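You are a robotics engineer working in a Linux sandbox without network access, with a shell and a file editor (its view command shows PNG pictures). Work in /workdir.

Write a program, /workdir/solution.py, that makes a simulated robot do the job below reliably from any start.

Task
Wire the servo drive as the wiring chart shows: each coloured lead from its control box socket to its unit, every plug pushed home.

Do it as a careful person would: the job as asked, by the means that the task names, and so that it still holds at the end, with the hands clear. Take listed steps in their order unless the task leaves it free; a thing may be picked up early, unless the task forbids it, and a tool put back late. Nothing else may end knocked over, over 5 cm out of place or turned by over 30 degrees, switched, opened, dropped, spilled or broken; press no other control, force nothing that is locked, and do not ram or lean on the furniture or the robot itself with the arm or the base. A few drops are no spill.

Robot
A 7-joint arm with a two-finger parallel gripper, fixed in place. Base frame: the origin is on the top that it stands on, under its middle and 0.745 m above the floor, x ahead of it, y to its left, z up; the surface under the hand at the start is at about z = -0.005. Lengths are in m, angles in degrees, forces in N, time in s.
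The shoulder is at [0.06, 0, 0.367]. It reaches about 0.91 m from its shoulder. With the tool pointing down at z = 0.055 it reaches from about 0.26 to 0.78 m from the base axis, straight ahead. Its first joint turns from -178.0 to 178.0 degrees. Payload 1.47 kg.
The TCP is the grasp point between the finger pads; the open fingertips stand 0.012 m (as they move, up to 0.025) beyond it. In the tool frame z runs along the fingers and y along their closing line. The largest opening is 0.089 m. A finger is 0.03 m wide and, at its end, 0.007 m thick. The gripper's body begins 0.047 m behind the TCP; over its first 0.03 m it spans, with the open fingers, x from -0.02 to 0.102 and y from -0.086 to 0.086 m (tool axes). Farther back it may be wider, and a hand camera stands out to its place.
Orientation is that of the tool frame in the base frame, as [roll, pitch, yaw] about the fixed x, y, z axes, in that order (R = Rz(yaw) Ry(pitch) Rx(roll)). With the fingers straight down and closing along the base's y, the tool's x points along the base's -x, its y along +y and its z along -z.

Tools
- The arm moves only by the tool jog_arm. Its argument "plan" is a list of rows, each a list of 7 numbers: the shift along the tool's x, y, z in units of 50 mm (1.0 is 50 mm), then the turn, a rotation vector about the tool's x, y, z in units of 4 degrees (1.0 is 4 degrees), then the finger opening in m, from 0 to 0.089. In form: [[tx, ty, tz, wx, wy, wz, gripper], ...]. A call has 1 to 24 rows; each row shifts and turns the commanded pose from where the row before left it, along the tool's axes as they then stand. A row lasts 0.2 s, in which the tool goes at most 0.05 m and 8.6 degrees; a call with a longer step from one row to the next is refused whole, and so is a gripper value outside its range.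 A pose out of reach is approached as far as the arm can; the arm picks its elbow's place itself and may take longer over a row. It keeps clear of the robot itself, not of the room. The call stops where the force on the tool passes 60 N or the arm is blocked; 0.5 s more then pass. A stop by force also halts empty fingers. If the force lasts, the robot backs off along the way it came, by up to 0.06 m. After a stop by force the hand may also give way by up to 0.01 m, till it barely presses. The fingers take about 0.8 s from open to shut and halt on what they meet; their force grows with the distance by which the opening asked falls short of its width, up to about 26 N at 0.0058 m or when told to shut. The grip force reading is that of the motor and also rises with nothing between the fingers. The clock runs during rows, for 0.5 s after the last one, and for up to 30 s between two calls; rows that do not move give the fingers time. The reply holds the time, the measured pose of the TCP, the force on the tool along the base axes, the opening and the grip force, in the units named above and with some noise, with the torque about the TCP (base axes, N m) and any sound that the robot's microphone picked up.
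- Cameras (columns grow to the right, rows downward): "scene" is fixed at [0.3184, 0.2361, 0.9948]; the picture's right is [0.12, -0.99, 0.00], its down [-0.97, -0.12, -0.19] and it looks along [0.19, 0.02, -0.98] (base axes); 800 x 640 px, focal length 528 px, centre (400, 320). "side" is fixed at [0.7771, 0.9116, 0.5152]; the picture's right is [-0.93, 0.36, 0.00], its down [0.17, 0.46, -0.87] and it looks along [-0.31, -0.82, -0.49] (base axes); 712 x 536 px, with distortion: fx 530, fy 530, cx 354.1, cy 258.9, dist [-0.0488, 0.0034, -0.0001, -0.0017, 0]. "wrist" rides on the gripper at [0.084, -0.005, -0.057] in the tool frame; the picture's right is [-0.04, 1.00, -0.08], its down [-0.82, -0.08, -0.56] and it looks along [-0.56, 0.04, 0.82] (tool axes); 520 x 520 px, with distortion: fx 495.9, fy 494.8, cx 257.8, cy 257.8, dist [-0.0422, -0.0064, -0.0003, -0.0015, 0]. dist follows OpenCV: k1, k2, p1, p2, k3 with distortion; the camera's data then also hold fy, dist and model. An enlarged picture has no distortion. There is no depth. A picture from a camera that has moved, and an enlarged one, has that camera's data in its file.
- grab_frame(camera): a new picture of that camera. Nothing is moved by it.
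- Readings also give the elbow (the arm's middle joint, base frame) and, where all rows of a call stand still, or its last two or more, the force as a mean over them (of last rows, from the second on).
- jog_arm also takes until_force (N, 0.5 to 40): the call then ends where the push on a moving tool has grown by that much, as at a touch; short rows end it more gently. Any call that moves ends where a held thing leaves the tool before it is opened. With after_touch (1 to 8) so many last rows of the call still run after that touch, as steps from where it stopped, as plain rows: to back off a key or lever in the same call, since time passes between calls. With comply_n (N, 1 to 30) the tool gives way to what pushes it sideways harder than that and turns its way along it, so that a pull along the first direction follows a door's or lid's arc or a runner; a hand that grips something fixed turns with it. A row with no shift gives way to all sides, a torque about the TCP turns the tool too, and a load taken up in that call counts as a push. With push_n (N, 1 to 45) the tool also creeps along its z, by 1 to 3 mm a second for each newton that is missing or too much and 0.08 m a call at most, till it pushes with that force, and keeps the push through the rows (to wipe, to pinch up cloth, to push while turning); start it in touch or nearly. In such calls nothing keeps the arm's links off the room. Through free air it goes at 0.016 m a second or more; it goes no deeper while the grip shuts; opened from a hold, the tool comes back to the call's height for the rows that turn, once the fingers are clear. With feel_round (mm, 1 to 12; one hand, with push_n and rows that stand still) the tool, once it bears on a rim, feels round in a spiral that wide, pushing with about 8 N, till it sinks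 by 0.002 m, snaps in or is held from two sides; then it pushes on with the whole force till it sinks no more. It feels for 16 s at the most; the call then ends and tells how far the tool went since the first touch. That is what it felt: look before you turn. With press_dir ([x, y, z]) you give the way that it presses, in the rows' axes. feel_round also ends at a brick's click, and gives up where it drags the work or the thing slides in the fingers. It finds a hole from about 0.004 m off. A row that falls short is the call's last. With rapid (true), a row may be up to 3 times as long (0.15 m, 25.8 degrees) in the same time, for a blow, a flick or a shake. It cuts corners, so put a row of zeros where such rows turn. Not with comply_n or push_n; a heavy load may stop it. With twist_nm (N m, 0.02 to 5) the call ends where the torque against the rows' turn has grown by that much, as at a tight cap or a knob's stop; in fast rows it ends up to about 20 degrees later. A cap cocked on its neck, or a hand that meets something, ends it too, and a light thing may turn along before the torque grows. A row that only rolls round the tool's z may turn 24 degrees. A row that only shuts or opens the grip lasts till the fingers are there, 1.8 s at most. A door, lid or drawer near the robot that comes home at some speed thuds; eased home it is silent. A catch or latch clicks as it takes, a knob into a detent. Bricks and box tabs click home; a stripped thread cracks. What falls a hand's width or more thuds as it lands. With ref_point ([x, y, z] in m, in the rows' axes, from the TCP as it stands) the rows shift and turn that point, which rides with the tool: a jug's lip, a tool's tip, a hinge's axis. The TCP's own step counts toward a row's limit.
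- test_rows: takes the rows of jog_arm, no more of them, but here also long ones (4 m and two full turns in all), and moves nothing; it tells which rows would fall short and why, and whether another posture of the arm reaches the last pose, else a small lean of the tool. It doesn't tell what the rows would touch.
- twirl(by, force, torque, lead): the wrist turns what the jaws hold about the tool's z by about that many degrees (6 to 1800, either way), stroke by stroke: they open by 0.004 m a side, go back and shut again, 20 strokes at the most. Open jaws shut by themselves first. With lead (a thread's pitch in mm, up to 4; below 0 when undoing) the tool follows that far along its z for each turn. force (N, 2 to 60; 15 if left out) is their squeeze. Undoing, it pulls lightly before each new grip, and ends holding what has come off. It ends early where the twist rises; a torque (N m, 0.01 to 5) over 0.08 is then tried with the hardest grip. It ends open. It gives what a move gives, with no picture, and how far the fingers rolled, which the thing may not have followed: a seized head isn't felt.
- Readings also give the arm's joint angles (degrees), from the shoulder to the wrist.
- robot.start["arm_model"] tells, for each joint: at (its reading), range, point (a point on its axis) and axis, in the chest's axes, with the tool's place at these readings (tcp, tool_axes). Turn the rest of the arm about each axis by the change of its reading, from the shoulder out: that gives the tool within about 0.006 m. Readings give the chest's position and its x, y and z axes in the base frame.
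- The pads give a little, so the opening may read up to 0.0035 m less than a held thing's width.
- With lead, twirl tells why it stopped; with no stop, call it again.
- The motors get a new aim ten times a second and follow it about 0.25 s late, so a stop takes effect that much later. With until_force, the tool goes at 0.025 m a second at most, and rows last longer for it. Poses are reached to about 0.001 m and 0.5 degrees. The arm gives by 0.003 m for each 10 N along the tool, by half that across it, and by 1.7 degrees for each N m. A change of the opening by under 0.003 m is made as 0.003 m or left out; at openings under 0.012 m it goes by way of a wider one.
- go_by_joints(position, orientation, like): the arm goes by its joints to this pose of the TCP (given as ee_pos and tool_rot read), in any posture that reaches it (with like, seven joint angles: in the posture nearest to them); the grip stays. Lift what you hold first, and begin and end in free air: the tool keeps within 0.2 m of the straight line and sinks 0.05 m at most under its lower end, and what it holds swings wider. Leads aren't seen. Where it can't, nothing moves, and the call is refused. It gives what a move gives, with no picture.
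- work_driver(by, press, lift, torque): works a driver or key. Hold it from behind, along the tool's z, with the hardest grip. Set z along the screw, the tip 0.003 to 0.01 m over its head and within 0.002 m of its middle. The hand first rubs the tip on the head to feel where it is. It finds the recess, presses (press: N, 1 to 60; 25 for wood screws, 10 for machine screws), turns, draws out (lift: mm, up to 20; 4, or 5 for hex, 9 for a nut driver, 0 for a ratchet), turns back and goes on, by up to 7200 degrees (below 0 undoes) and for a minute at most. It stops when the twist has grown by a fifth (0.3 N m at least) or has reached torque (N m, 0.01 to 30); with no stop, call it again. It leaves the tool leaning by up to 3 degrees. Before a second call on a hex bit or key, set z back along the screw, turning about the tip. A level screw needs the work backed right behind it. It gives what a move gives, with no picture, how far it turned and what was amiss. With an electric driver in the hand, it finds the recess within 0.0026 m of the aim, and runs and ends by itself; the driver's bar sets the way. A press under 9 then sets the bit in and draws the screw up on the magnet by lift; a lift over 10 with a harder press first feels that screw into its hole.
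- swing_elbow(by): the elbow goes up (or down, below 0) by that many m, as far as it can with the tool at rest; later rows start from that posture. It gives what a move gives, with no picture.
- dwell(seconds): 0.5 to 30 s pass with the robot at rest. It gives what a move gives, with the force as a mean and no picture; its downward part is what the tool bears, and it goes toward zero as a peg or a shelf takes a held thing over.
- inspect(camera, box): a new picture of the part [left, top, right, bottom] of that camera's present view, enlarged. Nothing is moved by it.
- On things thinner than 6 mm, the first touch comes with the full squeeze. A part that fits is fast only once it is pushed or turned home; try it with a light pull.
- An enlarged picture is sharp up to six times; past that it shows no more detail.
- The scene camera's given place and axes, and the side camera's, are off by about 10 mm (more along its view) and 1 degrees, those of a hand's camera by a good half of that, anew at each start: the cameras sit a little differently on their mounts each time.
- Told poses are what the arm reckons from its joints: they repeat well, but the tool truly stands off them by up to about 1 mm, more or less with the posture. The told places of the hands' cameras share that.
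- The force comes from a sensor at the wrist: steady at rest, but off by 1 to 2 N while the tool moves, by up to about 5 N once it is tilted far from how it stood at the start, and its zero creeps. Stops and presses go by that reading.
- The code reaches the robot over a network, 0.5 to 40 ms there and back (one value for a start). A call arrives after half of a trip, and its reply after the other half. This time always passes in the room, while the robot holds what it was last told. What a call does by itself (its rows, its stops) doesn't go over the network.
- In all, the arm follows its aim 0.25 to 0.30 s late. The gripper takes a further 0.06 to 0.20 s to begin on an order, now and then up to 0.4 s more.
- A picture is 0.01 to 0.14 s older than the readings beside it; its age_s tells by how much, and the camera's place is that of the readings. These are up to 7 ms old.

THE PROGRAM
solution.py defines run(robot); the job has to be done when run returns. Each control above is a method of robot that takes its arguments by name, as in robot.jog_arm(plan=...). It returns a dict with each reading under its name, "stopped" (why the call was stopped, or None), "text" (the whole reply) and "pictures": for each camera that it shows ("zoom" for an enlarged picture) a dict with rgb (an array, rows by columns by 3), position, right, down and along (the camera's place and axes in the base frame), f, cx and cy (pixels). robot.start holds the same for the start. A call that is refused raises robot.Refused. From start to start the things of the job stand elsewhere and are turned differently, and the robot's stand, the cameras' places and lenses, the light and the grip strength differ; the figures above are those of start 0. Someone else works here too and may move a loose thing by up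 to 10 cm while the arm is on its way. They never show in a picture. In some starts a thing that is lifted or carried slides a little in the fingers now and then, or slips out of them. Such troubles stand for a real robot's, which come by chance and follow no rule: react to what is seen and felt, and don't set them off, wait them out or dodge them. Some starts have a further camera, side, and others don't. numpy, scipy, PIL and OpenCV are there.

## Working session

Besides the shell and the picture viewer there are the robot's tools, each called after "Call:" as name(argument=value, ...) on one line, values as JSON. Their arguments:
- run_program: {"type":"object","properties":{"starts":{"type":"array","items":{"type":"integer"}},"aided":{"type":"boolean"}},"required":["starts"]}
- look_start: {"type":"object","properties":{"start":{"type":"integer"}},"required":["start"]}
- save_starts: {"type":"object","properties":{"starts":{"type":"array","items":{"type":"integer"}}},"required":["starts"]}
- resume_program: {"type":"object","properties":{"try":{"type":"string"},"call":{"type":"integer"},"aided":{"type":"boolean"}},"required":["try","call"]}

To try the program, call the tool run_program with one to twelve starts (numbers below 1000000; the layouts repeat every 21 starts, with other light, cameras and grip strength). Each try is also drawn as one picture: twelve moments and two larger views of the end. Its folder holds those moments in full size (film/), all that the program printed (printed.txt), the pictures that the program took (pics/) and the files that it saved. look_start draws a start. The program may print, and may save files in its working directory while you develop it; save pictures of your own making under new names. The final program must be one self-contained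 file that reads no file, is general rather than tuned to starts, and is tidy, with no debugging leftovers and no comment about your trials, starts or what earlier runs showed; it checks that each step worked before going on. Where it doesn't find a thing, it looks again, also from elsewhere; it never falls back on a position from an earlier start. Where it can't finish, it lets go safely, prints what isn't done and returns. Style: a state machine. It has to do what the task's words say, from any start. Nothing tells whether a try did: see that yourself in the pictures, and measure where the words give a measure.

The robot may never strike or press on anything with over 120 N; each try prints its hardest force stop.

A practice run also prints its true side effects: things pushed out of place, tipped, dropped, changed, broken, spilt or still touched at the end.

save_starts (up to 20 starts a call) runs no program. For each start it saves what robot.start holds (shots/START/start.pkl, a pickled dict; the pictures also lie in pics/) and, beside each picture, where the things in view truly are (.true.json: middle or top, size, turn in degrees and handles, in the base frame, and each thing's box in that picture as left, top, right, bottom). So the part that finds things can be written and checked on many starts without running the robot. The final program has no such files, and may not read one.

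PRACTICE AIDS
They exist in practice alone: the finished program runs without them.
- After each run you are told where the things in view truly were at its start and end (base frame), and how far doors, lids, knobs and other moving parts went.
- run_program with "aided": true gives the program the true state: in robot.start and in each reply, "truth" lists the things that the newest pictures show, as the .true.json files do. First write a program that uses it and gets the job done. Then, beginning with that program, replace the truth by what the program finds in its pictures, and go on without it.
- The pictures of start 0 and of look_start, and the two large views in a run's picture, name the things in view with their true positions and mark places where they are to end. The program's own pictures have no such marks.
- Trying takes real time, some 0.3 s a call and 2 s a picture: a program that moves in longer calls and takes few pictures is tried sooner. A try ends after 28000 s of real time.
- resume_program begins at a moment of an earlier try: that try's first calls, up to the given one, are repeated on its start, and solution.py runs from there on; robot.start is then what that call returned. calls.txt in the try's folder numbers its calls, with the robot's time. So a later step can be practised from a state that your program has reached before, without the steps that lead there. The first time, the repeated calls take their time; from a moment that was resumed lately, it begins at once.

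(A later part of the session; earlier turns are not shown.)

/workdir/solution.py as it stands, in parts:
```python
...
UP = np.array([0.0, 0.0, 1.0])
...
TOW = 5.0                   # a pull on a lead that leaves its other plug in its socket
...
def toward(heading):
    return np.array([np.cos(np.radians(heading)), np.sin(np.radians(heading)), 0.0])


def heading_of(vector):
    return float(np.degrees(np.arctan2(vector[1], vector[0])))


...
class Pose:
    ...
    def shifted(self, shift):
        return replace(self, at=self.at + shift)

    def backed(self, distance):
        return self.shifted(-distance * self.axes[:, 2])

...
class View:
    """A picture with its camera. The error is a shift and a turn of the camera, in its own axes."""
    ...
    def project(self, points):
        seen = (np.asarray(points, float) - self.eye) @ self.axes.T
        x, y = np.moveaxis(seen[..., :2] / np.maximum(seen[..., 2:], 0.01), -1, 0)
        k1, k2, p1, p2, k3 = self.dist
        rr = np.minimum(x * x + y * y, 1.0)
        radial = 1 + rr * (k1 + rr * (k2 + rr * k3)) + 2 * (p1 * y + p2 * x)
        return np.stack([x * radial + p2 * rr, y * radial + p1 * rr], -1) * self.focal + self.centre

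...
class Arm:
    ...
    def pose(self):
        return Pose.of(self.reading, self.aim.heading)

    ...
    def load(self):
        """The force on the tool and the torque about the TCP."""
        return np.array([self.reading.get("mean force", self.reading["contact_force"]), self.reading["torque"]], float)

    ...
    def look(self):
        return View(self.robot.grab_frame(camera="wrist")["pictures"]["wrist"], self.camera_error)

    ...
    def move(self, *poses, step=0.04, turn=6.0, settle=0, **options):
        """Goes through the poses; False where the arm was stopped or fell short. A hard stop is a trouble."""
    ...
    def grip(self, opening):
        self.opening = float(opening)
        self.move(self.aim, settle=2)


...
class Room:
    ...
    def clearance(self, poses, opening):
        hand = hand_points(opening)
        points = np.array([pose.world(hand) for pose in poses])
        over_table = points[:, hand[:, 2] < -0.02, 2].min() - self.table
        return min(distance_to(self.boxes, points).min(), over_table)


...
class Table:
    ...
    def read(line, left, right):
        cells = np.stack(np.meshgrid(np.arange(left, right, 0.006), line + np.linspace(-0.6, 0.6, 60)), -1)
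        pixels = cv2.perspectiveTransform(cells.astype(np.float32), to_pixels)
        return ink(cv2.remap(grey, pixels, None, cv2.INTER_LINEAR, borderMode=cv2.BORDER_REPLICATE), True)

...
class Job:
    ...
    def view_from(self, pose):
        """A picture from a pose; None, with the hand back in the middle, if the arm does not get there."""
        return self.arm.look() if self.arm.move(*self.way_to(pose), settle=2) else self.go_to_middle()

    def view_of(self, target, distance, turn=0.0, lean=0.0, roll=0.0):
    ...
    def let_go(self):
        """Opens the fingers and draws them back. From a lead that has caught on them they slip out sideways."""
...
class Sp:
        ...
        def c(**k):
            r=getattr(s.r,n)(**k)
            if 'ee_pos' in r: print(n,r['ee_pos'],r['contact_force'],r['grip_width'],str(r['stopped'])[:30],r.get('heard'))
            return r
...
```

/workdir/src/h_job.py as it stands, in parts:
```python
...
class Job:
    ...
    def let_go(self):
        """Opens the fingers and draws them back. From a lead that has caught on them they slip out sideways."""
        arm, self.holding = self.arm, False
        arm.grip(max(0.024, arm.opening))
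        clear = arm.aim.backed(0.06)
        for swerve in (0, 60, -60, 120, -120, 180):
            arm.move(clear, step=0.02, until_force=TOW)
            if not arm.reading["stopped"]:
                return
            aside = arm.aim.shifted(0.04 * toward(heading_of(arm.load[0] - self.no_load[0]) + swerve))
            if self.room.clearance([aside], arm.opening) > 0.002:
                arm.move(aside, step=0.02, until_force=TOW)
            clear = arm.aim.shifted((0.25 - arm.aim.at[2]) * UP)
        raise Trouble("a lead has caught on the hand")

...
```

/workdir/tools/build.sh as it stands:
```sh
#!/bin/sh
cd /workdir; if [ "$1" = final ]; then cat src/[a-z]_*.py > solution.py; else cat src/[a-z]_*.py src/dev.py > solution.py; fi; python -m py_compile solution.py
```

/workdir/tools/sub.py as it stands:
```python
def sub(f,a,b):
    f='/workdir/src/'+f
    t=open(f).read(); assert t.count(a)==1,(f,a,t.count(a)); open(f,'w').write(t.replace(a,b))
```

View /workdir/runs/041_start258/film.png

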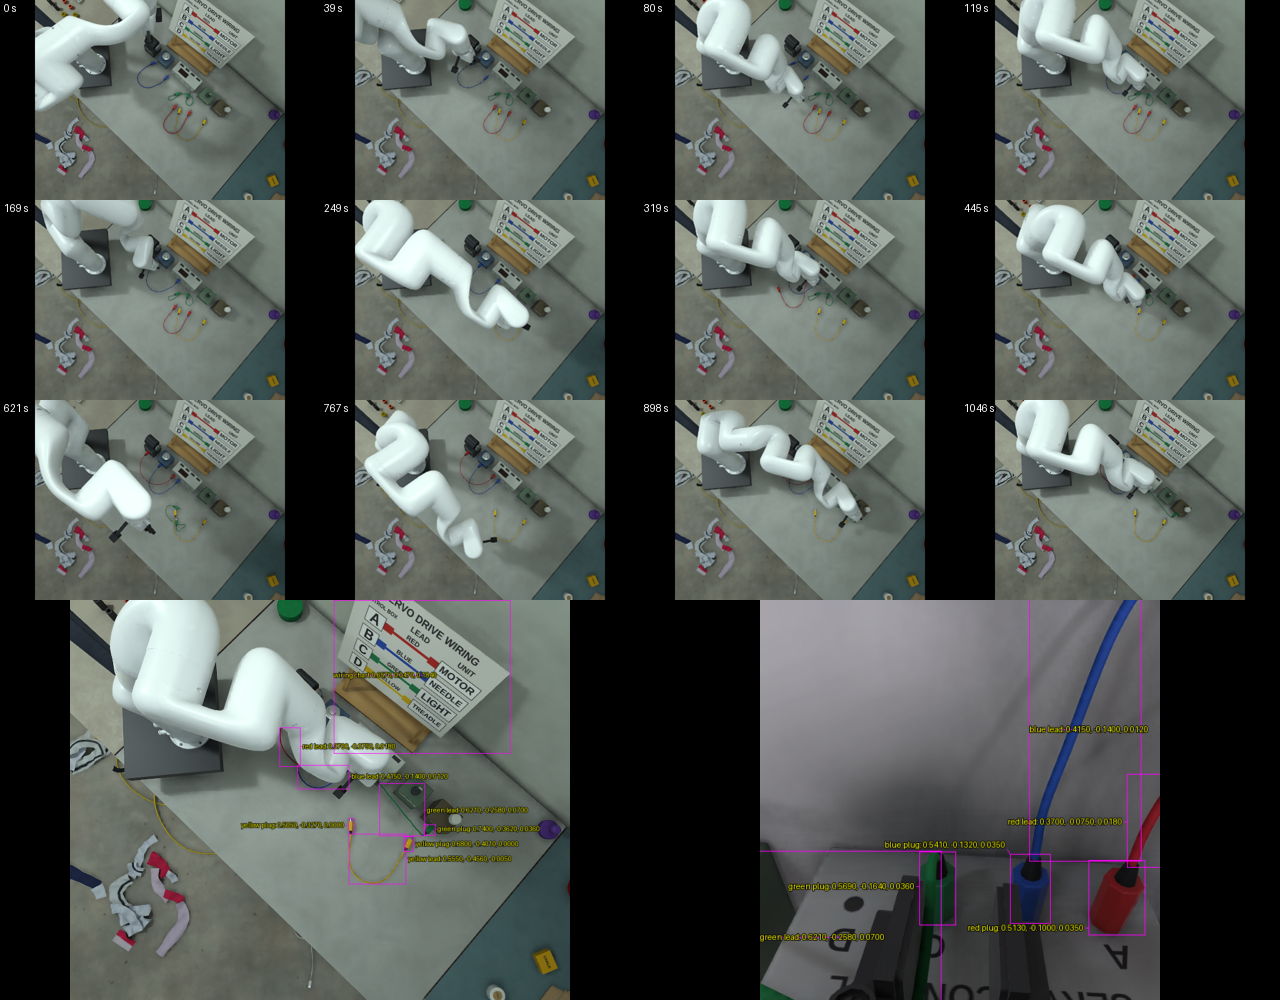

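```bash
cd /workdir; cp solution.py /tmp/hook_base.py; python - <<'E'
t=open('/tmp/hook_base.py').read()
i=t.index("    arm.look()\n    try: job.let_go()")
open('/tmp/hook_head.py','w').write(t[:i]+'''    def shot(name):
        p=robot.grab_frame(camera='side')['pictures']['side']; c=View(p).project(arm.pose.at+0.02*UP)
        z=robot.inspect(camera='side',box=[int(c[0]-50),int(c[1]-50),int(c[0]+50),int(c[1]+50)])['pictures']['zoom']
        cv2.imwrite(name+'.png',z['rgb'][:,:,::-1])
''')
open('solution.py','w').write(open('/tmp/hook_head.py').read()+'''
    arm.grip(0.024); shot('s0')
    clear=arm.aim.backed(0.06)
    for k in range(4):
        arm.move(clear, step=0.02, until_force=TOW)
        shot(f's{k+1}')
        if not arm.reading['stopped']: break
        aside = arm.aim.shifted(0.04 * toward(heading_of(arm.load[0] - job.no_load[0])))
        print(job.room.clearance([aside], arm.opening))
        if job.room.clearance([aside], arm.opening) > 0.002:
            arm.move(aside, step=0.02, until_force=TOW)
        clear = arm.aim.shifted((0.25 - arm.aim.at[2]) * UP)
''')
E
```

```text
(no output)
```

Call:
resume_program(try="040_start258", call=513)

```text
start 258: the program ran to its end; ended at 1045 s after 14 calls; force stops 0; side effects: none; picture: runs/042_start258/film.png
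truly, at the start (base frame, m): red lead middle [0.486, -0.396, -0.004]; red plug middle [0.507, -0.29, 0.0], turned -43.0 degrees; red plug middle [0.593, -0.338, 0.0], turned -36.0 degrees; blue lead middle [0.347, -0.092, -0.005]; blue plug middle [0.401, 0.009, 0.0], turned -73.0 degrees; blue plug middle [0.473, -0.095, 0.0], turned -50.0 degrees; green lead middle [0.558, -0.24, -0.001]; green plug middle [0.534, -0.207, 0.0], turned -76.0 degrees; green plug middle [0.599, -0.225, 0.0], turned -27.0 degrees; yellow lead middle [0.558, -0.448, -0.005]; yellow plug middle [0.533, -0.317, 0.0], turned -21.0 degrees; yellow plug middle [0.68, -0.401, 0.0], turned -35.0 degrees; wiring chart middle [0.657, 0.047, 0.184], turned -45.0 degrees
truly, at the end (base frame, m): red lead middle [0.37, -0.075, 0.018]; red plug middle [0.366, 0.066, 0.035], turned -50.0 degrees; red plug middle [0.513, -0.1, 0.035], turned -49.0 degrees; blue lead middle [0.415, -0.14, 0.012]; blue plug middle [0.442, -0.02, 0.035], turned -50.0 degrees; blue plug middle [0.541, -0.132, 0.035], turned -49.0 degrees; green lead middle [0.624, -0.27, 0.048]; green plug middle [0.741, -0.363, 0.035], turned -51.0 degrees; green plug middle [0.569, -0.164, 0.036], turned 40.0 degrees; yellow lead middle [0.555, -0.456, -0.005]; yellow plug middle [0.505, -0.327, 0.0], turned -8.0 degrees; yellow plug middle [0.68, -0.401, 0.0], turned -35.0 degrees; wiring chart middle [0.657, 0.047, 0.184], turned -45.0 degrees
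[0.5616, -0.1707, 0.0538] 0.0158
jog_arm [0.5615, -0.1708, 0.0536] [-0.1, -0.9, -1.0] 0.0241 None None
jog_arm [0.5598, -0.1726, 0.0795] [-1.1, -2.2, -3.9] 0.0241 stopped in row 2: the force on None
0.047907816486950465
jog_arm [0.5263, -0.1926, 0.0805] [2.2, -1.6, -1.4] 0.0244 None None
jog_arm [0.5253, -0.1925, 0.0859] [1.7, -2.0, -3.8] 0.0244 stopped in row 1: the force on None
0.045199108032677716
jog_arm [0.5543, -0.2212, 0.0877] [0.1, -0.5, -0.6] 0.0241 None None
jog_arm [0.5532, -0.2205, 0.2517] [0.1, -0.1, -0.7] 0.0241 None None
```

```bash
cd /workdir; python - <<'E'
exec(open('/workdir/tools/sub.py').read())
sub('h_job.py','''for swerve in (0, 60, -60, 120, -120, 180):''','''for swerve in (0, 0, 0, 60, -60, 180):''')
sub('h_job.py','''From a lead that has caught on them they slip out sideways.''','''They slip out of a lead that has caught by following its pull.''')
E
tools/build.sh; awk 'length>120' src/[a-h]_*.py
```

```text
(no output)
```

Call:
run_program(starts=[3003,3004,3005,3006,3007,3008,3009,3010,3011,3012,3013])

```text
start 3003: the program ran to its end; ended at 879 s after 468 calls; force stops 0; side effects: none; picture: runs/043_start3003/film.png
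truly, at the start (base frame, m): red lead middle [0.375, 0.219, -0.001]; red plug middle [0.486, 0.279, 0.003], turned -89.0 degrees; red plug middle [0.461, 0.111, 0.003], turned -116.0 degrees; blue lead middle [0.518, 0.464, -0.003]; blue plug middle [0.639, 0.49, 0.003], turned -114.0 degrees; blue plug middle [0.571, 0.336, 0.003], turned -133.0 degrees; green lead middle [0.442, 0.285, -0.003]; green plug middle [0.561, 0.288, 0.003], turned -119.0 degrees; green plug middle [0.504, 0.183, 0.003], turned -119.0 degrees; yellow lead middle [0.33, 0.095, -0.003]; yellow plug middle [0.462, 0.047, 0.003], turned -132.0 degrees; yellow plug middle [0.335, 0.0, 0.003], turned -111.0 degrees
truly, at the end (base frame, m): red lead middle [0.621, 0.305, 0.021]; red plug middle [0.759, 0.332, 0.037], turned -128.0 degrees; red plug middle [0.62, 0.159, 0.037], turned -129.0 degrees; blue lead middle [0.564, 0.247, 0.015]; blue plug middle [0.687, 0.243, 0.037], turned -129.0 degrees; blue plug middle [0.594, 0.126, 0.037], turned -129.0 degrees; green lead middle [0.423, 0.041, 0.026]; green plug middle [0.568, 0.094, 0.037], turned -128.0 degrees; green plug middle [0.402, -0.112, 0.038], turned -129.0 degrees; yellow lead middle [0.431, 0.086, 0.015]; yellow plug middle [0.542, 0.062, 0.037], turned -129.0 degrees; yellow plug middle [0.474, -0.022, 0.037], turned -128.0 degrees; wiring chart middle [0.738, -0.015, 0.192], turned -135.0 degrees
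All four leads are wired.

start 3004: the program ran to its end; ended at 969 s after 517 calls; force stops 0; side effects: none; picture: runs/043_start3004/film.png
truly, at the start (base frame, m): red lead middle [0.221, -0.541, -0.002]; red plug middle [0.324, -0.446, 0.004], turned -65.0 degrees; red plug middle [0.318, -0.588, 0.004], turned -72.0 degrees; blue lead middle [0.237, -0.256, -0.002]; blue plug middle [0.309, -0.166, 0.004], turned -53.0 degrees; blue plug middle [0.35, -0.245, 0.004], turned -62.0 degrees; green lead middle [0.192, -0.436, -0.002]; green plug middle [0.25, -0.351, 0.004], turned -51.0 degrees; green plug middle [0.285, -0.378, 0.004], turned -34.0 degrees; yellow lead middle [0.195, -0.67, -0.002]; yellow plug middle [0.296, -0.684, 0.004], turned -135.0 degrees; yellow plug middle [0.271, -0.765, 0.004], turned -119.0 degrees
truly, at the end (base frame, m): red lead middle [0.26, -0.274, 0.025]; red plug middle [0.359, -0.174, 0.04], turned -94.0 degrees; red plug middle [0.345, -0.394, 0.04], turned -94.0 degrees; blue lead middle [0.248, -0.353, 0.017]; blue plug middle [0.352, -0.289, 0.04], turned -94.0 degrees; blue plug middle [0.342, -0.437, 0.04], turned -94.0 degrees; green lead middle [0.249, -0.607, 0.028]; green plug middle [0.339, -0.48, 0.04], turned -94.0 degrees; green plug middle [0.322, -0.743, 0.04], turned -94.0 degrees; yellow lead middle [0.231, -0.57, 0.017]; yellow plug middle [0.336, -0.523, 0.04], turned -94.0 degrees; yellow plug middle [0.329, -0.628, 0.04], turned -94.0 degrees; wiring chart middle [0.539, -0.578, 0.21], turned -89.0 degrees
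All four leads are wired.

start 3005: the program ran to its end; ended at 883 s after 461 calls; force stops 0; side effects: none; picture: runs/043_start3005/film.png
truly, at the start (base frame, m): red lead middle [0.111, -0.511, 0.0]; red plug middle [0.211, -0.411, 0.005], turned -56.0 degrees; red plug middle [0.21, -0.581, 0.004], turned -96.0 degrees; blue lead middle [0.212, -0.15, -0.001]; blue plug middle [0.346, -0.12, 0.004], turned -117.0 degrees; blue plug middle [0.266, -0.248, 0.004], turned -91.0 degrees; green lead middle [0.188, -0.407, -0.001]; green plug middle [0.304, -0.386, 0.004], turned -107.0 degrees; green plug middle [0.275, -0.432, 0.004], turned -70.0 degrees; yellow lead middle [0.047, -0.637, -0.001]; yellow plug middle [0.164, -0.61, 0.004], turned -102.0 degrees; yellow plug middle [0.13, -0.72, 0.004], turned -120.0 degrees
truly, at the end (base frame, m): red lead middle [0.249, -0.278, 0.022]; red plug middle [0.35, -0.177, 0.041], turned -95.0 degrees; red plug middle [0.331, -0.396, 0.04], turned -95.0 degrees; blue lead middle [0.234, -0.354, 0.017]; blue plug middle [0.34, -0.291, 0.041], turned -95.0 degrees; blue plug middle [0.328, -0.439, 0.041], turned -95.0 degrees; green lead middle [0.232, -0.608, 0.029]; green plug middle [0.324, -0.483, 0.041], turned -95.0 degrees; green plug middle [0.302, -0.745, 0.041], turned -95.0 degrees; yellow lead middle [0.215, -0.576, 0.018]; yellow plug middle [0.321, -0.526, 0.041], turned -95.0 degrees; yellow plug middle [0.312, -0.63, 0.041], turned -95.0 degrees; wiring chart middle [0.55, -0.45, 0.212], turned -95.0 degrees
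All four leads are wired.

start 3006: the program ran to its end; ended at 987 s after 516 calls; force stops 0; side effects: none; picture: runs/043_start3006/film.png
truly, at the start (base frame, m): red lead middle [0.234, -0.528, 0.003]; red plug middle [0.337, -0.466, 0.007], turned -87.0 degrees; red plug middle [0.341, -0.585, 0.007], turned -90.0 degrees; blue lead middle [0.221, -0.238, 0.001]; blue plug middle [0.317, -0.158, 0.007], turned -93.0 degrees; blue plug middle [0.32, -0.352, 0.007], turned -121.0 degrees; green lead middle [0.215, -0.479, 0.003]; green plug middle [0.316, -0.426, 0.007], turned -104.0 degrees; green plug middle [0.315, -0.563, 0.007], turned -97.0 degrees; yellow lead middle [0.145, -0.552, 0.004]; yellow plug middle [0.249, -0.502, 0.008], turned -108.0 degrees; yellow plug middle [0.236, -0.662, 0.007], turned -119.0 degrees; wiring chart middle [0.583, -0.422, 0.218], turned -91.0 degrees
truly, at the end (base frame, m): red lead middle [0.291, -0.248, 0.027]; red plug middle [0.387, -0.146, 0.044], turned -92.0 degrees; red plug middle [0.379, -0.364, 0.044], turned -92.0 degrees; blue lead middle [0.281, -0.331, 0.02]; blue plug middle [0.383, -0.26, 0.043], turned -92.0 degrees; blue plug middle [0.377, -0.408, 0.044], turned -92.0 degrees; green lead middle [0.29, -0.582, 0.034]; green plug middle [0.376, -0.452, 0.044], turned -93.0 degrees; green plug middle [0.366, -0.715, 0.044], turned -93.0 degrees; yellow lead middle [0.27, -0.554, 0.021]; yellow plug middle [0.374, -0.496, 0.043], turned -92.0 degrees; yellow plug middle [0.37, -0.6, 0.044], turned -92.0 degrees; wiring chart middle [0.583, -0.422, 0.218], turned -91.0 degrees
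All four leads are wired.

start 3007: the program ran to its end; ended at 1125 s after 557 calls; force stops 0; side effects: none; picture: runs/043_start3007/film.png
truly, at the start (base frame, m): red lead middle [0.315, 0.063, -0.005]; red plug middle [0.427, 0.106, -0.001], turned -99.0 degrees; red plug middle [0.406, -0.014, 0.0], turned -100.0 degrees; blue lead middle [0.505, 0.397, -0.006]; blue plug middle [0.602, 0.319, -0.001], turned -156.0 degrees; blue plug middle [0.521, 0.313, -0.001], turned -115.0 degrees; green lead middle [0.487, 0.181, -0.006]; green plug middle [0.611, 0.217, -0.001], turned -99.0 degrees; green plug middle [0.565, 0.123, -0.001], turned -76.0 degrees; yellow lead middle [0.287, -0.006, -0.005]; yellow plug middle [0.388, -0.07, -0.001], turned -152.0 degrees; yellow plug middle [0.282, -0.125, -0.001], turned -153.0 degrees; wiring chart middle [0.703, -0.075, 0.202], turned -135.0 degrees
truly, at the end (base frame, m): red lead middle [0.585, 0.213, 0.019]; red plug middle [0.726, 0.233, 0.034], turned -132.0 degrees; red plug middle [0.575, 0.069, 0.034], turned -133.0 degrees; blue lead middle [0.527, 0.164, 0.011]; blue plug middle [0.649, 0.149, 0.033], turned -133.0 degrees; blue plug middle [0.547, 0.039, 0.033], turned -132.0 degrees; green lead middle [0.372, -0.036, 0.013]; green plug middle [0.519, 0.009, 0.033], turned -132.0 degrees; green plug middle [0.339, -0.185, 0.033], turned -133.0 degrees; yellow lead middle [0.38, 0.007, 0.013]; yellow plug middle [0.491, -0.021, 0.033], turned -133.0 degrees; yellow plug middle [0.417, -0.101, 0.034], turned -132.0 degrees; wiring chart middle [0.703, -0.075, 0.202], turned -135.0 degrees
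xxAll four leads are wired.

start 3008: the program ran to its end; ended at 753 s after 437 calls; force stops 0; side effects: none; picture: runs/043_start3008/film.png
truly, at the start (base frame, m): red lead middle [0.244, -0.536, -0.006]; red plug middle [0.337, -0.459, -0.001], turned -80.0 degrees; red plug middle [0.358, -0.577, -0.001], turned -80.0 degrees; blue lead middle [0.236, -0.205, -0.006]; blue plug middle [0.3, -0.136, -0.001], turned -50.0 degrees; blue plug middle [0.352, -0.171, -0.001], turned -56.0 degrees; green lead middle [0.259, -0.311, -0.005]; green plug middle [0.343, -0.267, -0.001], turned -108.0 degrees; green plug middle [0.379, -0.382, -0.001], turned -103.0 degrees; yellow lead middle [0.259, -0.586, -0.005]; yellow plug middle [0.347, -0.52, -0.001], turned -93.0 degrees; yellow plug middle [0.378, -0.657, -0.001], turned -101.0 degrees
truly, at the end (base frame, m): red lead middle [0.315, -0.247, 0.019]; red plug middle [0.398, -0.132, 0.036], turned -86.0 degrees; red plug middle [0.416, -0.351, 0.036], turned -86.0 degrees; blue lead middle [0.314, -0.32, 0.013]; blue plug middle [0.407, -0.247, 0.036], turned -86.0 degrees; blue plug middle [0.419, -0.394, 0.035], turned -86.0 degrees; green lead middle [0.352, -0.576, 0.024]; green plug middle [0.423, -0.438, 0.035], turned -86.0 degrees; green plug middle [0.444, -0.7, 0.036], turned -86.0 degrees; yellow lead middle [0.328, -0.543, 0.013]; yellow plug middle [0.426, -0.481, 0.036], turned -86.0 degrees; yellow plug middle [0.435, -0.586, 0.036], turned -85.0 degrees; wiring chart middle [0.626, -0.467, 0.206], turned -85.0 degrees
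tilt 196 -6.0
All four leads are wired.

start 3009: the program ran to its end; ended at 1056 s after 536 calls; force stops 0; side effects: none; picture: runs/043_start3009/film.png
truly, at the start (base frame, m): red lead middle [0.486, -0.396, -0.004]; red plug middle [0.507, -0.29, 0.0], turned -43.0 degrees; red plug middle [0.593, -0.338, 0.0], turned -36.0 degrees; blue lead middle [0.348, -0.093, -0.005]; blue plug middle [0.402, 0.006, 0.0], turned -74.0 degrees; blue plug middle [0.475, -0.095, 0.0], turned -50.0 degrees; green lead middle [0.557, -0.239, -0.001]; green plug middle [0.521, -0.19, 0.0], turned -53.0 degrees; green plug middle [0.599, -0.225, 0.0], turned -27.0 degrees; yellow lead middle [0.558, -0.448, -0.005]; yellow plug middle [0.533, -0.317, 0.0], turned -20.0 degrees; yellow plug middle [0.68, -0.401, 0.0], turned -36.0 degrees; wiring chart middle [0.657, 0.047, 0.184], turned -45.0 degrees
truly, at the end (base frame, m): red lead middle [0.371, -0.075, 0.018]; red plug middle [0.367, 0.066, 0.035], turned -49.0 degrees; red plug middle [0.513, -0.1, 0.035], turned -49.0 degrees; blue lead middle [0.416, -0.14, 0.012]; blue plug middle [0.443, -0.02, 0.035], turned -49.0 degrees; blue plug middle [0.541, -0.132, 0.035], turned -49.0 degrees; green lead middle [0.626, -0.306, 0.031]; green plug middle [0.743, -0.362, 0.035], turned -50.0 degrees; green plug middle [0.569, -0.164, 0.035], turned -49.0 degrees; yellow lead middle [0.556, -0.302, 0.014]; yellow plug middle [0.597, -0.195, 0.035], turned -49.0 degrees; yellow plug middle [0.667, -0.275, 0.035], turned -49.0 degrees; wiring chart middle [0.657, 0.047, 0.184], turned -45.0 degrees
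All four leads are wired.

start 3010: the program ran to its end; ended at 1289 s after 608 calls; force stops 0; side effects: none; picture: runs/043_start3010/film.png
truly, at the start (base frame, m): red lead middle [0.22, -0.474, -0.007]; red plug middle [0.323, -0.444, -0.002], turned -124.0 degrees; red plug middle [0.305, -0.577, -0.002], turned -100.0 degrees; blue lead middle [0.21, -0.134, -0.007]; blue plug middle [0.311, -0.152, -0.002], turned -140.0 degrees; blue plug middle [0.273, -0.238, -0.002], turned -121.0 degrees; green lead middle [0.245, -0.458, -0.006]; green plug middle [0.319, -0.353, -0.002], turned -64.0 degrees; green plug middle [0.366, -0.534, -0.002], turned -101.0 degrees; yellow lead middle [0.195, -0.592, -0.007]; yellow plug middle [0.312, -0.63, -0.002], turned -120.0 degrees; yellow plug middle [0.248, -0.67, -0.002], turned -109.0 degrees; wiring chart middle [0.601, -0.442, 0.182], turned -91.0 degrees
truly, at the end (base frame, m): red lead middle [0.292, -0.228, 0.016]; red plug middle [0.382, -0.119, 0.033], turned -90.0 degrees; red plug middle [0.383, -0.341, 0.033], turned -90.0 degrees; blue lead middle [0.284, -0.306, 0.011]; blue plug middle [0.382, -0.233, 0.033], turned -90.0 degrees; blue plug middle [0.383, -0.383, 0.033], turned -90.0 degrees; green lead middle [0.307, -0.56, 0.016]; green plug middle [0.383, -0.424, 0.033], turned -90.0 degrees; green plug middle [0.385, -0.689, 0.033], turned -90.0 degrees; yellow lead middle [0.326, -0.529, 0.033]; yellow plug middle [0.383, -0.466, 0.033], turned -110.0 degrees; yellow plug middle [0.384, -0.574, 0.033], turned -90.0 degrees; wiring chart middle [0.601, -0.442, 0.182], turned -91.0 degrees
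clasp 237 yellow
tilt 266 -4.5
clasp 354 green
All four leads are wired.

start 3011: the program ran to its end; ended at 1191 s after 612 calls; force stops 0; side effects: none; picture: runs/043_start3011/film.png
truly, at the start (base frame, m): red lead middle [0.488, 0.174, 0.0]; red plug middle [0.588, 0.1, 0.004], turned -151.0 degrees; red plug middle [0.479, 0.06, 0.004], turned -159.0 degrees; blue lead middle [0.655, 0.28, -0.001]; blue plug middle [0.753, 0.28, 0.004], turned -136.0 degrees; blue plug middle [0.721, 0.157, 0.004], turned -134.0 degrees; green lead middle [0.53, 0.157, -0.001]; green plug middle [0.664, 0.165, 0.004], turned -116.0 degrees; green plug middle [0.579, 0.054, 0.004], turned -112.0 degrees; yellow lead middle [0.305, -0.187, -0.001]; yellow plug middle [0.434, -0.154, 0.004], turned -94.0 degrees; yellow plug middle [0.377, -0.274, 0.004], turned -104.0 degrees; wiring chart middle [0.754, -0.137, 0.212], turned -140.0 degrees
truly, at the end (base frame, m): red lead middle [0.689, 0.164, 0.018]; red plug middle [0.831, 0.165, 0.04], turned -140.0 degrees; red plug middle [0.661, 0.025, 0.04], turned -141.0 degrees; blue lead middle [0.622, 0.122, 0.017]; blue plug middle [0.742, 0.092, 0.039], turned -139.0 degrees; blue plug middle [0.627, -0.003, 0.039], turned -140.0 degrees; green lead middle [0.441, -0.051, 0.031]; green plug middle [0.594, -0.03, 0.04], turned -140.0 degrees; green plug middle [0.391, -0.197, 0.04], turned -140.0 degrees; yellow lead middle [0.446, -0.022, 0.023]; yellow plug middle [0.479, -0.124, 0.04], turned 40.0 degrees; yellow plug middle [0.561, -0.057, 0.04], turned 39.0 degrees; wiring chart middle [0.754, -0.137, 0.212], turned -140.0 degrees
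xxxxxxxAll four leads are wired.

start 3012: the program ran to its end; ended at 837 s after 452 calls; force stops 0; side effects: none; picture: runs/043_start3012/film.png
truly, at the start (base frame, m): red lead middle [0.095, -0.406, -0.005]; red plug middle [0.18, -0.368, -0.001], turned -122.0 degrees; red plug middle [0.205, -0.491, -0.001], turned -109.0 degrees; blue lead middle [0.117, -0.175, -0.006]; blue plug middle [0.23, -0.134, -0.001], turned -94.0 degrees; blue plug middle [0.212, -0.23, -0.001], turned -91.0 degrees; green lead middle [0.026, -0.349, -0.006]; green plug middle [0.133, -0.28, -0.001], turned -86.0 degrees; green plug middle [0.121, -0.385, -0.001], turned -68.0 degrees; yellow lead middle [0.009, -0.636, -0.006]; yellow plug middle [0.111, -0.602, -0.001], turned -92.0 degrees; yellow plug middle [0.113, -0.699, -0.001], turned -111.0 degrees
truly, at the end (base frame, m): red lead middle [0.174, -0.293, 0.019]; red plug middle [0.276, -0.193, 0.035], turned -98.0 degrees; red plug middle [0.251, -0.414, 0.035], turned -97.0 degrees; blue lead middle [0.157, -0.369, 0.012]; blue plug middle [0.264, -0.308, 0.034], turned -97.0 degrees; blue plug middle [0.247, -0.456, 0.034], turned -97.0 degrees; green lead middle [0.147, -0.62, 0.023]; green plug middle [0.242, -0.497, 0.034], turned -97.0 degrees; green plug middle [0.213, -0.76, 0.034], turned -97.0 degrees; yellow lead middle [0.131, -0.583, 0.012]; yellow plug middle [0.238, -0.539, 0.034], turned -97.0 degrees; yellow plug middle [0.225, -0.645, 0.034], turned -97.0 degrees; wiring chart middle [0.454, -0.455, 0.203], turned -97.0 degrees
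xAll four leads are wired.

start 3013: the program ran to its end; ended at 1071 s after 538 calls; force stops 0; side effects: none; picture: runs/043_start3013/film.png
truly, at the start (base frame, m): red lead middle [0.672, 0.214, 0.001]; red plug middle [0.609, 0.317, 0.007], turned 2.0 degrees; red plug middle [0.729, 0.321, 0.007], turned 2.0 degrees; blue lead middle [0.306, 0.079, 0.001]; blue plug middle [0.181, 0.104, 0.007], turned 48.0 degrees; blue plug middle [0.293, 0.208, 0.007], turned 40.0 degrees; green lead middle [0.463, 0.126, 0.001]; green plug middle [0.392, 0.209, 0.007], turned 11.0 degrees; green plug middle [0.47, 0.243, 0.007], turned 16.0 degrees; yellow lead middle [0.803, -0.005, 0.001]; yellow plug middle [0.687, 0.049, 0.007], turned 47.0 degrees; yellow plug middle [0.838, 0.127, 0.007], turned 10.0 degrees; binding reel middle [0.069, 0.558, 0.011], turned -12.0 degrees; wiring chart middle [0.535, 0.482, 0.202], turned -2.0 degrees
truly, at the end (base frame, m): red lead middle [0.315, 0.208, 0.028]; red plug middle [0.213, 0.308, 0.044], turned -5.0 degrees; red plug middle [0.432, 0.293, 0.044], turned -5.0 degrees; blue lead middle [0.392, 0.196, 0.02]; blue plug middle [0.328, 0.3, 0.043], turned -4.0 degrees; blue plug middle [0.476, 0.29, 0.043], turned -4.0 degrees; green lead middle [0.646, 0.198, 0.027]; green plug middle [0.519, 0.287, 0.043], turned -4.0 degrees; green plug middle [0.782, 0.269, 0.043], turned -4.0 degrees; yellow lead middle [0.607, 0.179, 0.026]; yellow plug middle [0.667, 0.277, 0.043], turned 176.0 degrees; yellow plug middle [0.563, 0.284, 0.043], turned 176.0 degrees; wiring chart middle [0.535, 0.482, 0.202], turned -2.0 degrees
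All four leads are wired.
```

Call:
run_program(starts=[3014,3015,3016,3017,3018,3019,3020,3021,3022,3023,3030])

```text
start 3014: the program ran to its end; ended at 942 s after 501 calls; force stops 0; side effects: none; picture: runs/044_start3014/film.png
truly, at the start (base frame, m): red lead middle [0.438, 0.08, 0.002]; red plug middle [0.519, 0.061, 0.006], turned 173.0 degrees; red plug middle [0.444, -0.068, 0.006], turned -146.0 degrees; blue lead middle [0.65, 0.374, 0.0]; blue plug middle [0.739, 0.309, 0.006], turned -157.0 degrees; blue plug middle [0.65, 0.248, 0.006], turned -157.0 degrees; green lead middle [0.562, 0.166, 0.0]; green plug middle [0.666, 0.123, 0.006], turned -143.0 degrees; green plug middle [0.582, 0.04, 0.006], turned -148.0 degrees; yellow lead middle [0.366, 0.052, 0.0]; yellow plug middle [0.454, -0.038, 0.006], turned -149.0 degrees; yellow plug middle [0.354, -0.048, 0.006], turned -136.0 degrees
truly, at the end (base frame, m): red lead middle [0.688, 0.193, 0.023]; red plug middle [0.83, 0.196, 0.043], turned -138.0 degrees; red plug middle [0.665, 0.051, 0.042], turned -138.0 degrees; blue lead middle [0.621, 0.145, 0.019]; blue plug middle [0.743, 0.12, 0.042], turned -138.0 degrees; blue plug middle [0.632, 0.022, 0.042], turned -138.0 degrees; green lead middle [0.446, -0.032, 0.03]; green plug middle [0.599, -0.006, 0.042], turned -138.0 degrees; green plug middle [0.402, -0.18, 0.043], turned -139.0 degrees; yellow lead middle [0.467, 0.012, 0.019]; yellow plug middle [0.566, -0.036, 0.042], turned -138.0 degrees; yellow plug middle [0.488, -0.104, 0.043], turned -138.0 degrees; wiring chart middle [0.723, -0.153, 0.193], turned -141.0 degrees
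All four leads are wired.

start 3015: the program ran to its end; ended at 938 s after 509 calls; force stops 0; side effects: none; picture: runs/044_start3015/film.png
truly, at the start (base frame, m): red lead middle [0.457, -0.162, -0.005]; red plug middle [0.558, -0.25, 0.001], turned -148.0 degrees; red plug middle [0.436, -0.266, 0.0], turned -152.0 degrees; blue lead middle [0.741, -0.25, -0.005]; blue plug middle [0.745, -0.323, 0.0], turned 169.0 degrees; blue plug middle [0.686, -0.373, 0.0], turned 170.0 degrees; green lead middle [0.556, -0.265, -0.005]; green plug middle [0.63, -0.36, 0.0], turned -172.0 degrees; green plug middle [0.511, -0.377, 0.0], turned -172.0 degrees; yellow lead middle [0.125, -0.252, -0.005]; yellow plug middle [0.218, -0.314, 0.0], turned -178.0 degrees; yellow plug middle [0.067, -0.385, 0.0], turned -176.0 degrees
truly, at the end (base frame, m): red lead middle [0.653, -0.319, 0.019]; red plug middle [0.759, -0.413, 0.036], turned 179.0 degrees; red plug middle [0.539, -0.407, 0.036], turned 178.0 degrees; blue lead middle [0.584, -0.31, 0.013]; blue plug middle [0.645, -0.41, 0.036], turned 179.0 degrees; blue plug middle [0.496, -0.405, 0.036], turned 178.0 degrees; green lead middle [0.324, -0.319, 0.024]; green plug middle [0.453, -0.404, 0.036], turned 179.0 degrees; green plug middle [0.19, -0.396, 0.036], turned 178.0 degrees; yellow lead middle [0.356, -0.3, 0.013]; yellow plug middle [0.41, -0.403, 0.036], turned 178.0 degrees; yellow plug middle [0.305, -0.399, 0.036], turned 178.0 degrees; wiring chart middle [0.575, -0.61, 0.195], turned 173.0 degrees
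376 lay_out: the fingers don't hold the lead
xxAll four leads are wired.

start 3016: the program ran to its end; ended at 934 s after 511 calls; force stops 0; side effects: none; picture: runs/044_start3016/film.png
truly, at the start (base frame, m): red lead middle [0.18, -0.447, -0.003]; red plug middle [0.243, -0.354, 0.003], turned -51.0 degrees; red plug middle [0.305, -0.451, 0.003], turned -71.0 degrees; blue lead middle [0.157, -0.174, -0.002]; blue plug middle [0.263, -0.106, 0.003], turned -94.0 degrees; blue plug middle [0.251, -0.275, 0.003], turned -111.0 degrees; green lead middle [0.222, -0.283, -0.003]; green plug middle [0.313, -0.186, 0.003], turned -45.0 degrees; green plug middle [0.314, -0.297, 0.003], turned -50.0 degrees; yellow lead middle [0.14, -0.554, -0.003]; yellow plug middle [0.237, -0.501, 0.003], turned -89.0 degrees; yellow plug middle [0.248, -0.573, 0.003], turned -81.0 degrees
truly, at the end (base frame, m): red lead middle [0.307, -0.218, 0.022]; red plug middle [0.4, -0.113, 0.038], turned -91.0 degrees; red plug middle [0.396, -0.333, 0.038], turned -91.0 degrees; blue lead middle [0.297, -0.299, 0.015]; blue plug middle [0.398, -0.227, 0.038], turned -91.0 degrees; blue plug middle [0.395, -0.376, 0.038], turned -91.0 degrees; green lead middle [0.31, -0.549, 0.028]; green plug middle [0.394, -0.419, 0.039], turned -91.0 degrees; green plug middle [0.389, -0.682, 0.038], turned -92.0 degrees; yellow lead middle [0.292, -0.519, 0.017]; yellow plug middle [0.393, -0.461, 0.039], turned -92.0 degrees; yellow plug middle [0.392, -0.567, 0.038], turned -91.0 degrees; wiring chart middle [0.592, -0.45, 0.195], turned -88.0 degrees
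All four leads are wired.

start 3017: the program ran to its end; ended at 985 s after 500 calls; force stops 0; side effects: none; picture: runs/044_start3017/film.png
truly, at the start (base frame, m): red lead middle [0.256, 0.43, -0.001]; red plug middle [0.351, 0.503, 0.004], turned -83.0 degrees; red plug middle [0.366, 0.384, 0.004], turned -83.0 degrees; blue lead middle [0.158, 0.609, 0.0]; blue plug middle [0.231, 0.692, 0.004], turned -86.0 degrees; blue plug middle [0.284, 0.538, 0.004], turned -101.0 degrees; green lead middle [0.228, 0.5, 0.0]; green plug middle [0.331, 0.585, 0.004], turned -71.0 degrees; green plug middle [0.328, 0.425, 0.004], turned -94.0 degrees; yellow lead middle [0.17, 0.215, -0.001]; yellow plug middle [0.236, 0.295, 0.004], turned -92.0 degrees; yellow plug middle [0.294, 0.199, 0.004], turned -66.0 degrees
truly, at the end (base frame, m): red lead middle [0.322, 0.609, 0.023]; red plug middle [0.417, 0.716, 0.038], turned -92.0 degrees; red plug middle [0.408, 0.494, 0.039], turned -92.0 degrees; blue lead middle [0.311, 0.532, 0.017]; blue plug middle [0.412, 0.601, 0.038], turned -92.0 degrees; blue plug middle [0.406, 0.452, 0.039], turned -92.0 degrees; green lead middle [0.319, 0.281, 0.029]; green plug middle [0.405, 0.41, 0.039], turned -91.0 degrees; green plug middle [0.395, 0.146, 0.039], turned -92.0 degrees; yellow lead middle [0.3, 0.315, 0.017]; yellow plug middle [0.403, 0.369, 0.038], turned -92.0 degrees; yellow plug middle [0.399, 0.261, 0.039], turned -92.0 degrees; wiring chart middle [0.629, 0.46, 0.204], turned -92.0 degrees
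All four leads are wired.

start 3018: the program ran to its end; ended at 961 s after 490 calls; force stops 0; side effects: none; picture: runs/044_start3018/film.png
truly, at the start (base frame, m): red lead middle [0.145, -0.553, 0.002]; red plug middle [0.197, -0.481, 0.008], turned -81.0 degrees; red plug middle [0.284, -0.591, 0.008], turned -117.0 degrees; blue lead middle [0.139, -0.294, 0.003]; blue plug middle [0.248, -0.188, 0.008], turned -68.0 degrees; blue plug middle [0.219, -0.367, 0.008], turned -63.0 degrees; green lead middle [0.22, -0.365, 0.002]; green plug middle [0.343, -0.351, 0.008], turned -117.0 degrees; green plug middle [0.289, -0.458, 0.008], turned -117.0 degrees; yellow lead middle [0.242, -0.605, 0.003]; yellow plug middle [0.311, -0.704, 0.008], turned -177.0 degrees; yellow plug middle [0.191, -0.712, 0.008], turned -172.0 degrees
truly, at the end (base frame, m): red lead middle [0.261, -0.303, 0.027]; red plug middle [0.361, -0.199, 0.042], turned -95.0 degrees; red plug middle [0.341, -0.421, 0.042], turned -95.0 degrees; blue lead middle [0.246, -0.373, 0.02]; blue plug middle [0.351, -0.314, 0.042], turned -95.0 degrees; blue plug middle [0.337, -0.462, 0.042], turned -95.0 degrees; green lead middle [0.242, -0.631, 0.031]; green plug middle [0.334, -0.504, 0.042], turned -95.0 degrees; green plug middle [0.311, -0.767, 0.042], turned -95.0 degrees; yellow lead middle [0.224, -0.591, 0.02]; yellow plug middle [0.33, -0.545, 0.042], turned -95.0 degrees; yellow plug middle [0.321, -0.652, 0.042], turned -96.0 degrees; wiring chart middle [0.525, -0.426, 0.198], turned -104.0 degrees
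All four leads are wired.

start 3019: the program ran to its end; ended at 805 s after 450 calls; force stops 0; side effects: none; picture: runs/044_start3019/film.png
truly, at the start (base frame, m): red lead middle [0.54, 0.147, 0.0]; red plug middle [0.516, 0.249, 0.006], turned -10.0 degrees; red plug middle [0.593, 0.25, 0.006], turned -4.0 degrees; blue lead middle [0.255, 0.175, 0.0]; blue plug middle [0.191, 0.275, 0.006], turned 19.0 degrees; blue plug middle [0.242, 0.259, 0.006], turned 48.0 degrees; green lead middle [0.354, 0.125, 0.002]; green plug middle [0.343, 0.238, 0.006], turned -47.0 degrees; green plug middle [0.454, 0.192, 0.006], turned -21.0 degrees; yellow lead middle [0.731, 0.085, 0.0]; yellow plug middle [0.717, 0.209, 0.006], turned -19.0 degrees; yellow plug middle [0.824, 0.152, 0.006], turned -23.0 degrees; wiring chart middle [0.579, 0.505, 0.198], turned -7.0 degrees
truly, at the end (base frame, m): red lead middle [0.294, 0.247, 0.025]; red plug middle [0.194, 0.349, 0.04], turned -7.0 degrees; red plug middle [0.415, 0.324, 0.04], turned -7.0 degrees; blue lead middle [0.367, 0.23, 0.018]; blue plug middle [0.308, 0.336, 0.04], turned -7.0 degrees; blue plug middle [0.457, 0.319, 0.04], turned -7.0 degrees; green lead middle [0.621, 0.22, 0.029]; green plug middle [0.497, 0.314, 0.04], turned -7.0 degrees; green plug middle [0.76, 0.284, 0.04], turned -7.0 degrees; yellow lead middle [0.582, 0.203, 0.018]; yellow plug middle [0.539, 0.31, 0.04], turned -7.0 degrees; yellow plug middle [0.646, 0.297, 0.04], turned -7.0 degrees; wiring chart middle [0.579, 0.505, 0.198], turned -7.0 degrees
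All four leads are wired.

start 3020: the program ran to its end; ended at 953 s after 493 calls; force stops 0; side effects: none; picture: runs/044_start3020/film.png
truly, at the start (base frame, m): red lead middle [0.169, -0.447, -0.003]; red plug middle [0.266, -0.422, 0.002], turned -133.0 degrees; red plug middle [0.26, -0.541, 0.002], turned -107.0 degrees; blue lead middle [0.122, -0.255, -0.003]; blue plug middle [0.236, -0.276, 0.002], turned -126.0 degrees; blue plug middle [0.193, -0.314, 0.002], turned -95.0 degrees; green lead middle [0.266, -0.394, -0.002]; green plug middle [0.377, -0.363, 0.002], turned -99.0 degrees; green plug middle [0.339, -0.495, 0.002], turned -113.0 degrees; yellow lead middle [0.203, -0.635, -0.003]; yellow plug middle [0.333, -0.629, 0.002], turned -111.0 degrees; yellow plug middle [0.257, -0.73, 0.002], turned -113.0 degrees
truly, at the end (base frame, m): red lead middle [0.28, -0.299, 0.021]; red plug middle [0.364, -0.179, 0.037], turned -86.0 degrees; red plug middle [0.377, -0.401, 0.036], turned -87.0 degrees; blue lead middle [0.276, -0.373, 0.015]; blue plug middle [0.371, -0.294, 0.037], turned -87.0 degrees; blue plug middle [0.38, -0.443, 0.037], turned -87.0 degrees; green lead middle [0.314, -0.618, 0.026]; green plug middle [0.382, -0.484, 0.037], turned -87.0 degrees; green plug middle [0.398, -0.748, 0.036], turned -86.0 degrees; yellow lead middle [0.287, -0.588, 0.015]; yellow plug middle [0.385, -0.525, 0.037], turned -87.0 degrees; yellow plug middle [0.391, -0.633, 0.037], turned -87.0 degrees; wiring chart middle [0.597, -0.486, 0.206], turned -87.0 degrees
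All four leads are wired.

start 3021: the program ran to its end; ended at 1019 s after 528 calls; force stops 0; side effects: none; picture: runs/044_start3021/film.png
truly, at the start (base frame, m): red lead middle [0.263, -0.278, -0.001]; red plug middle [0.39, -0.291, 0.002], turned -123.0 degrees; red plug middle [0.306, -0.37, 0.002], turned -127.0 degrees; blue lead middle [0.224, -0.07, -0.004]; blue plug middle [0.312, 0.006, 0.002], turned -70.0 degrees; blue plug middle [0.334, -0.087, 0.002], turned -88.0 degrees; green lead middle [0.261, -0.267, -0.002]; green plug middle [0.343, -0.171, 0.002], turned -67.0 degrees; green plug middle [0.38, -0.32, 0.002], turned -90.0 degrees; yellow lead middle [0.164, -0.513, -0.004]; yellow plug middle [0.29, -0.448, 0.002], turned -83.0 degrees; yellow plug middle [0.233, -0.6, 0.002], turned -125.0 degrees
truly, at the end (base frame, m): red lead middle [0.315, -0.199, 0.025]; red plug middle [0.404, -0.084, 0.037], turned -91.0 degrees; red plug middle [0.402, -0.305, 0.037], turned -91.0 degrees; blue lead middle [0.305, -0.272, 0.014]; blue plug middle [0.403, -0.198, 0.037], turned -91.0 degrees; blue plug middle [0.402, -0.347, 0.037], turned -91.0 degrees; green lead middle [0.319, -0.52, 0.035]; green plug middle [0.398, -0.654, 0.036], turned 89.0 degrees; green plug middle [0.401, -0.389, 0.037], turned 89.0 degrees; yellow lead middle [0.302, -0.5, 0.015]; yellow plug middle [0.401, -0.432, 0.037], turned -91.0 degrees; yellow plug middle [0.4, -0.538, 0.037], turned -91.0 degrees; wiring chart middle [0.623, -0.464, 0.203], turned -92.0 degrees
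tilt 242 9.0
tilt 252 9.0
tilt 316 -12.0
All four leads are wired.

start 3022: the program ran to its end; ended at 872 s after 469 calls; force stops 0; side effects: none; picture: runs/044_start3022/film.png
truly, at the start (base frame, m): red lead middle [0.201, -0.417, -0.004]; red plug middle [0.31, -0.352, 0.001], turned -89.0 degrees; red plug middle [0.295, -0.509, 0.001], turned -114.0 degrees; blue lead middle [0.217, -0.156, -0.005]; blue plug middle [0.279, -0.105, 0.001], turned -101.0 degrees; blue plug middle [0.354, -0.175, 0.001], turned -86.0 degrees; green lead middle [0.223, -0.381, -0.005]; green plug middle [0.34, -0.324, 0.001], turned -85.0 degrees; green plug middle [0.316, -0.428, 0.001], turned -83.0 degrees; yellow lead middle [0.149, -0.611, -0.005]; yellow plug middle [0.249, -0.559, 0.001], turned -102.0 degrees; yellow plug middle [0.257, -0.67, 0.001], turned -86.0 degrees; wiring chart middle [0.587, -0.393, 0.185], turned -85.0 degrees
truly, at the end (base frame, m): red lead middle [0.297, -0.274, 0.02]; red plug middle [0.378, -0.156, 0.037], turned -84.0 degrees; red plug middle [0.4, -0.374, 0.037], turned -85.0 degrees; blue lead middle [0.298, -0.353, 0.014]; blue plug middle [0.39, -0.27, 0.037], turned -85.0 degrees; blue plug middle [0.404, -0.417, 0.037], turned -84.0 degrees; green lead middle [0.341, -0.601, 0.025]; green plug middle [0.409, -0.461, 0.037], turned -85.0 degrees; green plug middle [0.435, -0.723, 0.037], turned -85.0 degrees; yellow lead middle [0.316, -0.568, 0.014]; yellow plug middle [0.413, -0.505, 0.037], turned -86.0 degrees; yellow plug middle [0.423, -0.608, 0.038], turned -85.0 degrees; wiring chart middle [0.587, -0.393, 0.185], turned -85.0 degrees
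All four leads are wired.

start 3023: the program ran to its end; ended at 931 s after 496 calls; force stops 0; side effects: none; picture: runs/044_start3023/film.png
truly, at the start (base frame, m): red lead middle [0.546, 0.142, -0.005]; red plug middle [0.505, 0.253, 0.0], turned -11.0 degrees; red plug middle [0.596, 0.231, 0.0], turned 22.0 degrees; blue lead middle [0.181, 0.194, -0.006]; blue plug middle [0.208, 0.305, 0.0], turned -37.0 degrees; blue plug middle [0.228, 0.274, 0.0], turned -4.0 degrees; green lead middle [0.357, 0.214, -0.006]; green plug middle [0.249, 0.288, 0.0], turned 37.0 degrees; green plug middle [0.419, 0.329, 0.0], turned -29.0 degrees; yellow lead middle [0.61, 0.211, -0.006]; yellow plug middle [0.595, 0.331, 0.0], turned -23.0 degrees; yellow plug middle [0.706, 0.285, 0.0], turned -23.0 degrees; wiring chart middle [0.338, 0.52, 0.199], turned 8.0 degrees
truly, at the end (base frame, m): red lead middle [0.294, 0.24, 0.021]; red plug middle [0.182, 0.326, 0.036], turned 3.0 degrees; red plug middle [0.402, 0.338, 0.036], turned 3.0 degrees; blue lead middle [0.377, 0.237, 0.013]; blue plug middle [0.297, 0.332, 0.036], turned 3.0 degrees; blue plug middle [0.445, 0.34, 0.036], turned 3.0 degrees; green lead middle [0.627, 0.273, 0.017]; green plug middle [0.489, 0.343, 0.037], turned 3.0 degrees; green plug middle [0.752, 0.357, 0.036], turned 3.0 degrees; yellow lead middle [0.591, 0.245, 0.015]; yellow plug middle [0.532, 0.345, 0.036], turned 2.0 degrees; yellow plug middle [0.637, 0.351, 0.037], turned 3.0 degrees; wiring chart middle [0.338, 0.52, 0.199], turned 8.0 degrees
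All four leads are wired.

start 3030: the program ran to its end; ended at 964 s after 500 calls; force stops 0; side effects: none; picture: runs/044_start3030/film.png
truly, at the start (base frame, m): red lead middle [0.486, -0.396, -0.004]; red plug middle [0.507, -0.29, 0.0], turned -43.0 degrees; red plug middle [0.593, -0.338, 0.0], turned -36.0 degrees; blue lead middle [0.347, -0.093, -0.005]; blue plug middle [0.401, 0.007, 0.0], turned -73.0 degrees; blue plug middle [0.474, -0.096, 0.0], turned -50.0 degrees; green lead middle [0.558, -0.24, -0.001]; green plug middle [0.53, -0.202, 0.0], turned -67.0 degrees; green plug middle [0.599, -0.225, 0.0], turned -27.0 degrees; yellow lead middle [0.558, -0.448, -0.005]; yellow plug middle [0.533, -0.317, 0.0], turned -21.0 degrees; yellow plug middle [0.679, -0.4, 0.0], turned -35.0 degrees
truly, at the end (base frame, m): red lead middle [0.371, -0.076, 0.019]; red plug middle [0.367, 0.066, 0.035], turned -49.0 degrees; red plug middle [0.513, -0.1, 0.035], turned -49.0 degrees; blue lead middle [0.416, -0.141, 0.012]; blue plug middle [0.443, -0.02, 0.035], turned -49.0 degrees; blue plug middle [0.541, -0.132, 0.035], turned -48.0 degrees; green lead middle [0.642, -0.305, 0.025]; green plug middle [0.743, -0.362, 0.035], turned -50.0 degrees; green plug middle [0.569, -0.164, 0.035], turned 132.0 degrees; yellow lead middle [0.555, -0.302, 0.014]; yellow plug middle [0.597, -0.196, 0.035], turned -48.0 degrees; yellow plug middle [0.667, -0.275, 0.035], turned -49.0 degrees; wiring chart middle [0.657, 0.047, 0.184], turned -45.0 degrees
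tilt 302 4.5
All four leads are wired.
```

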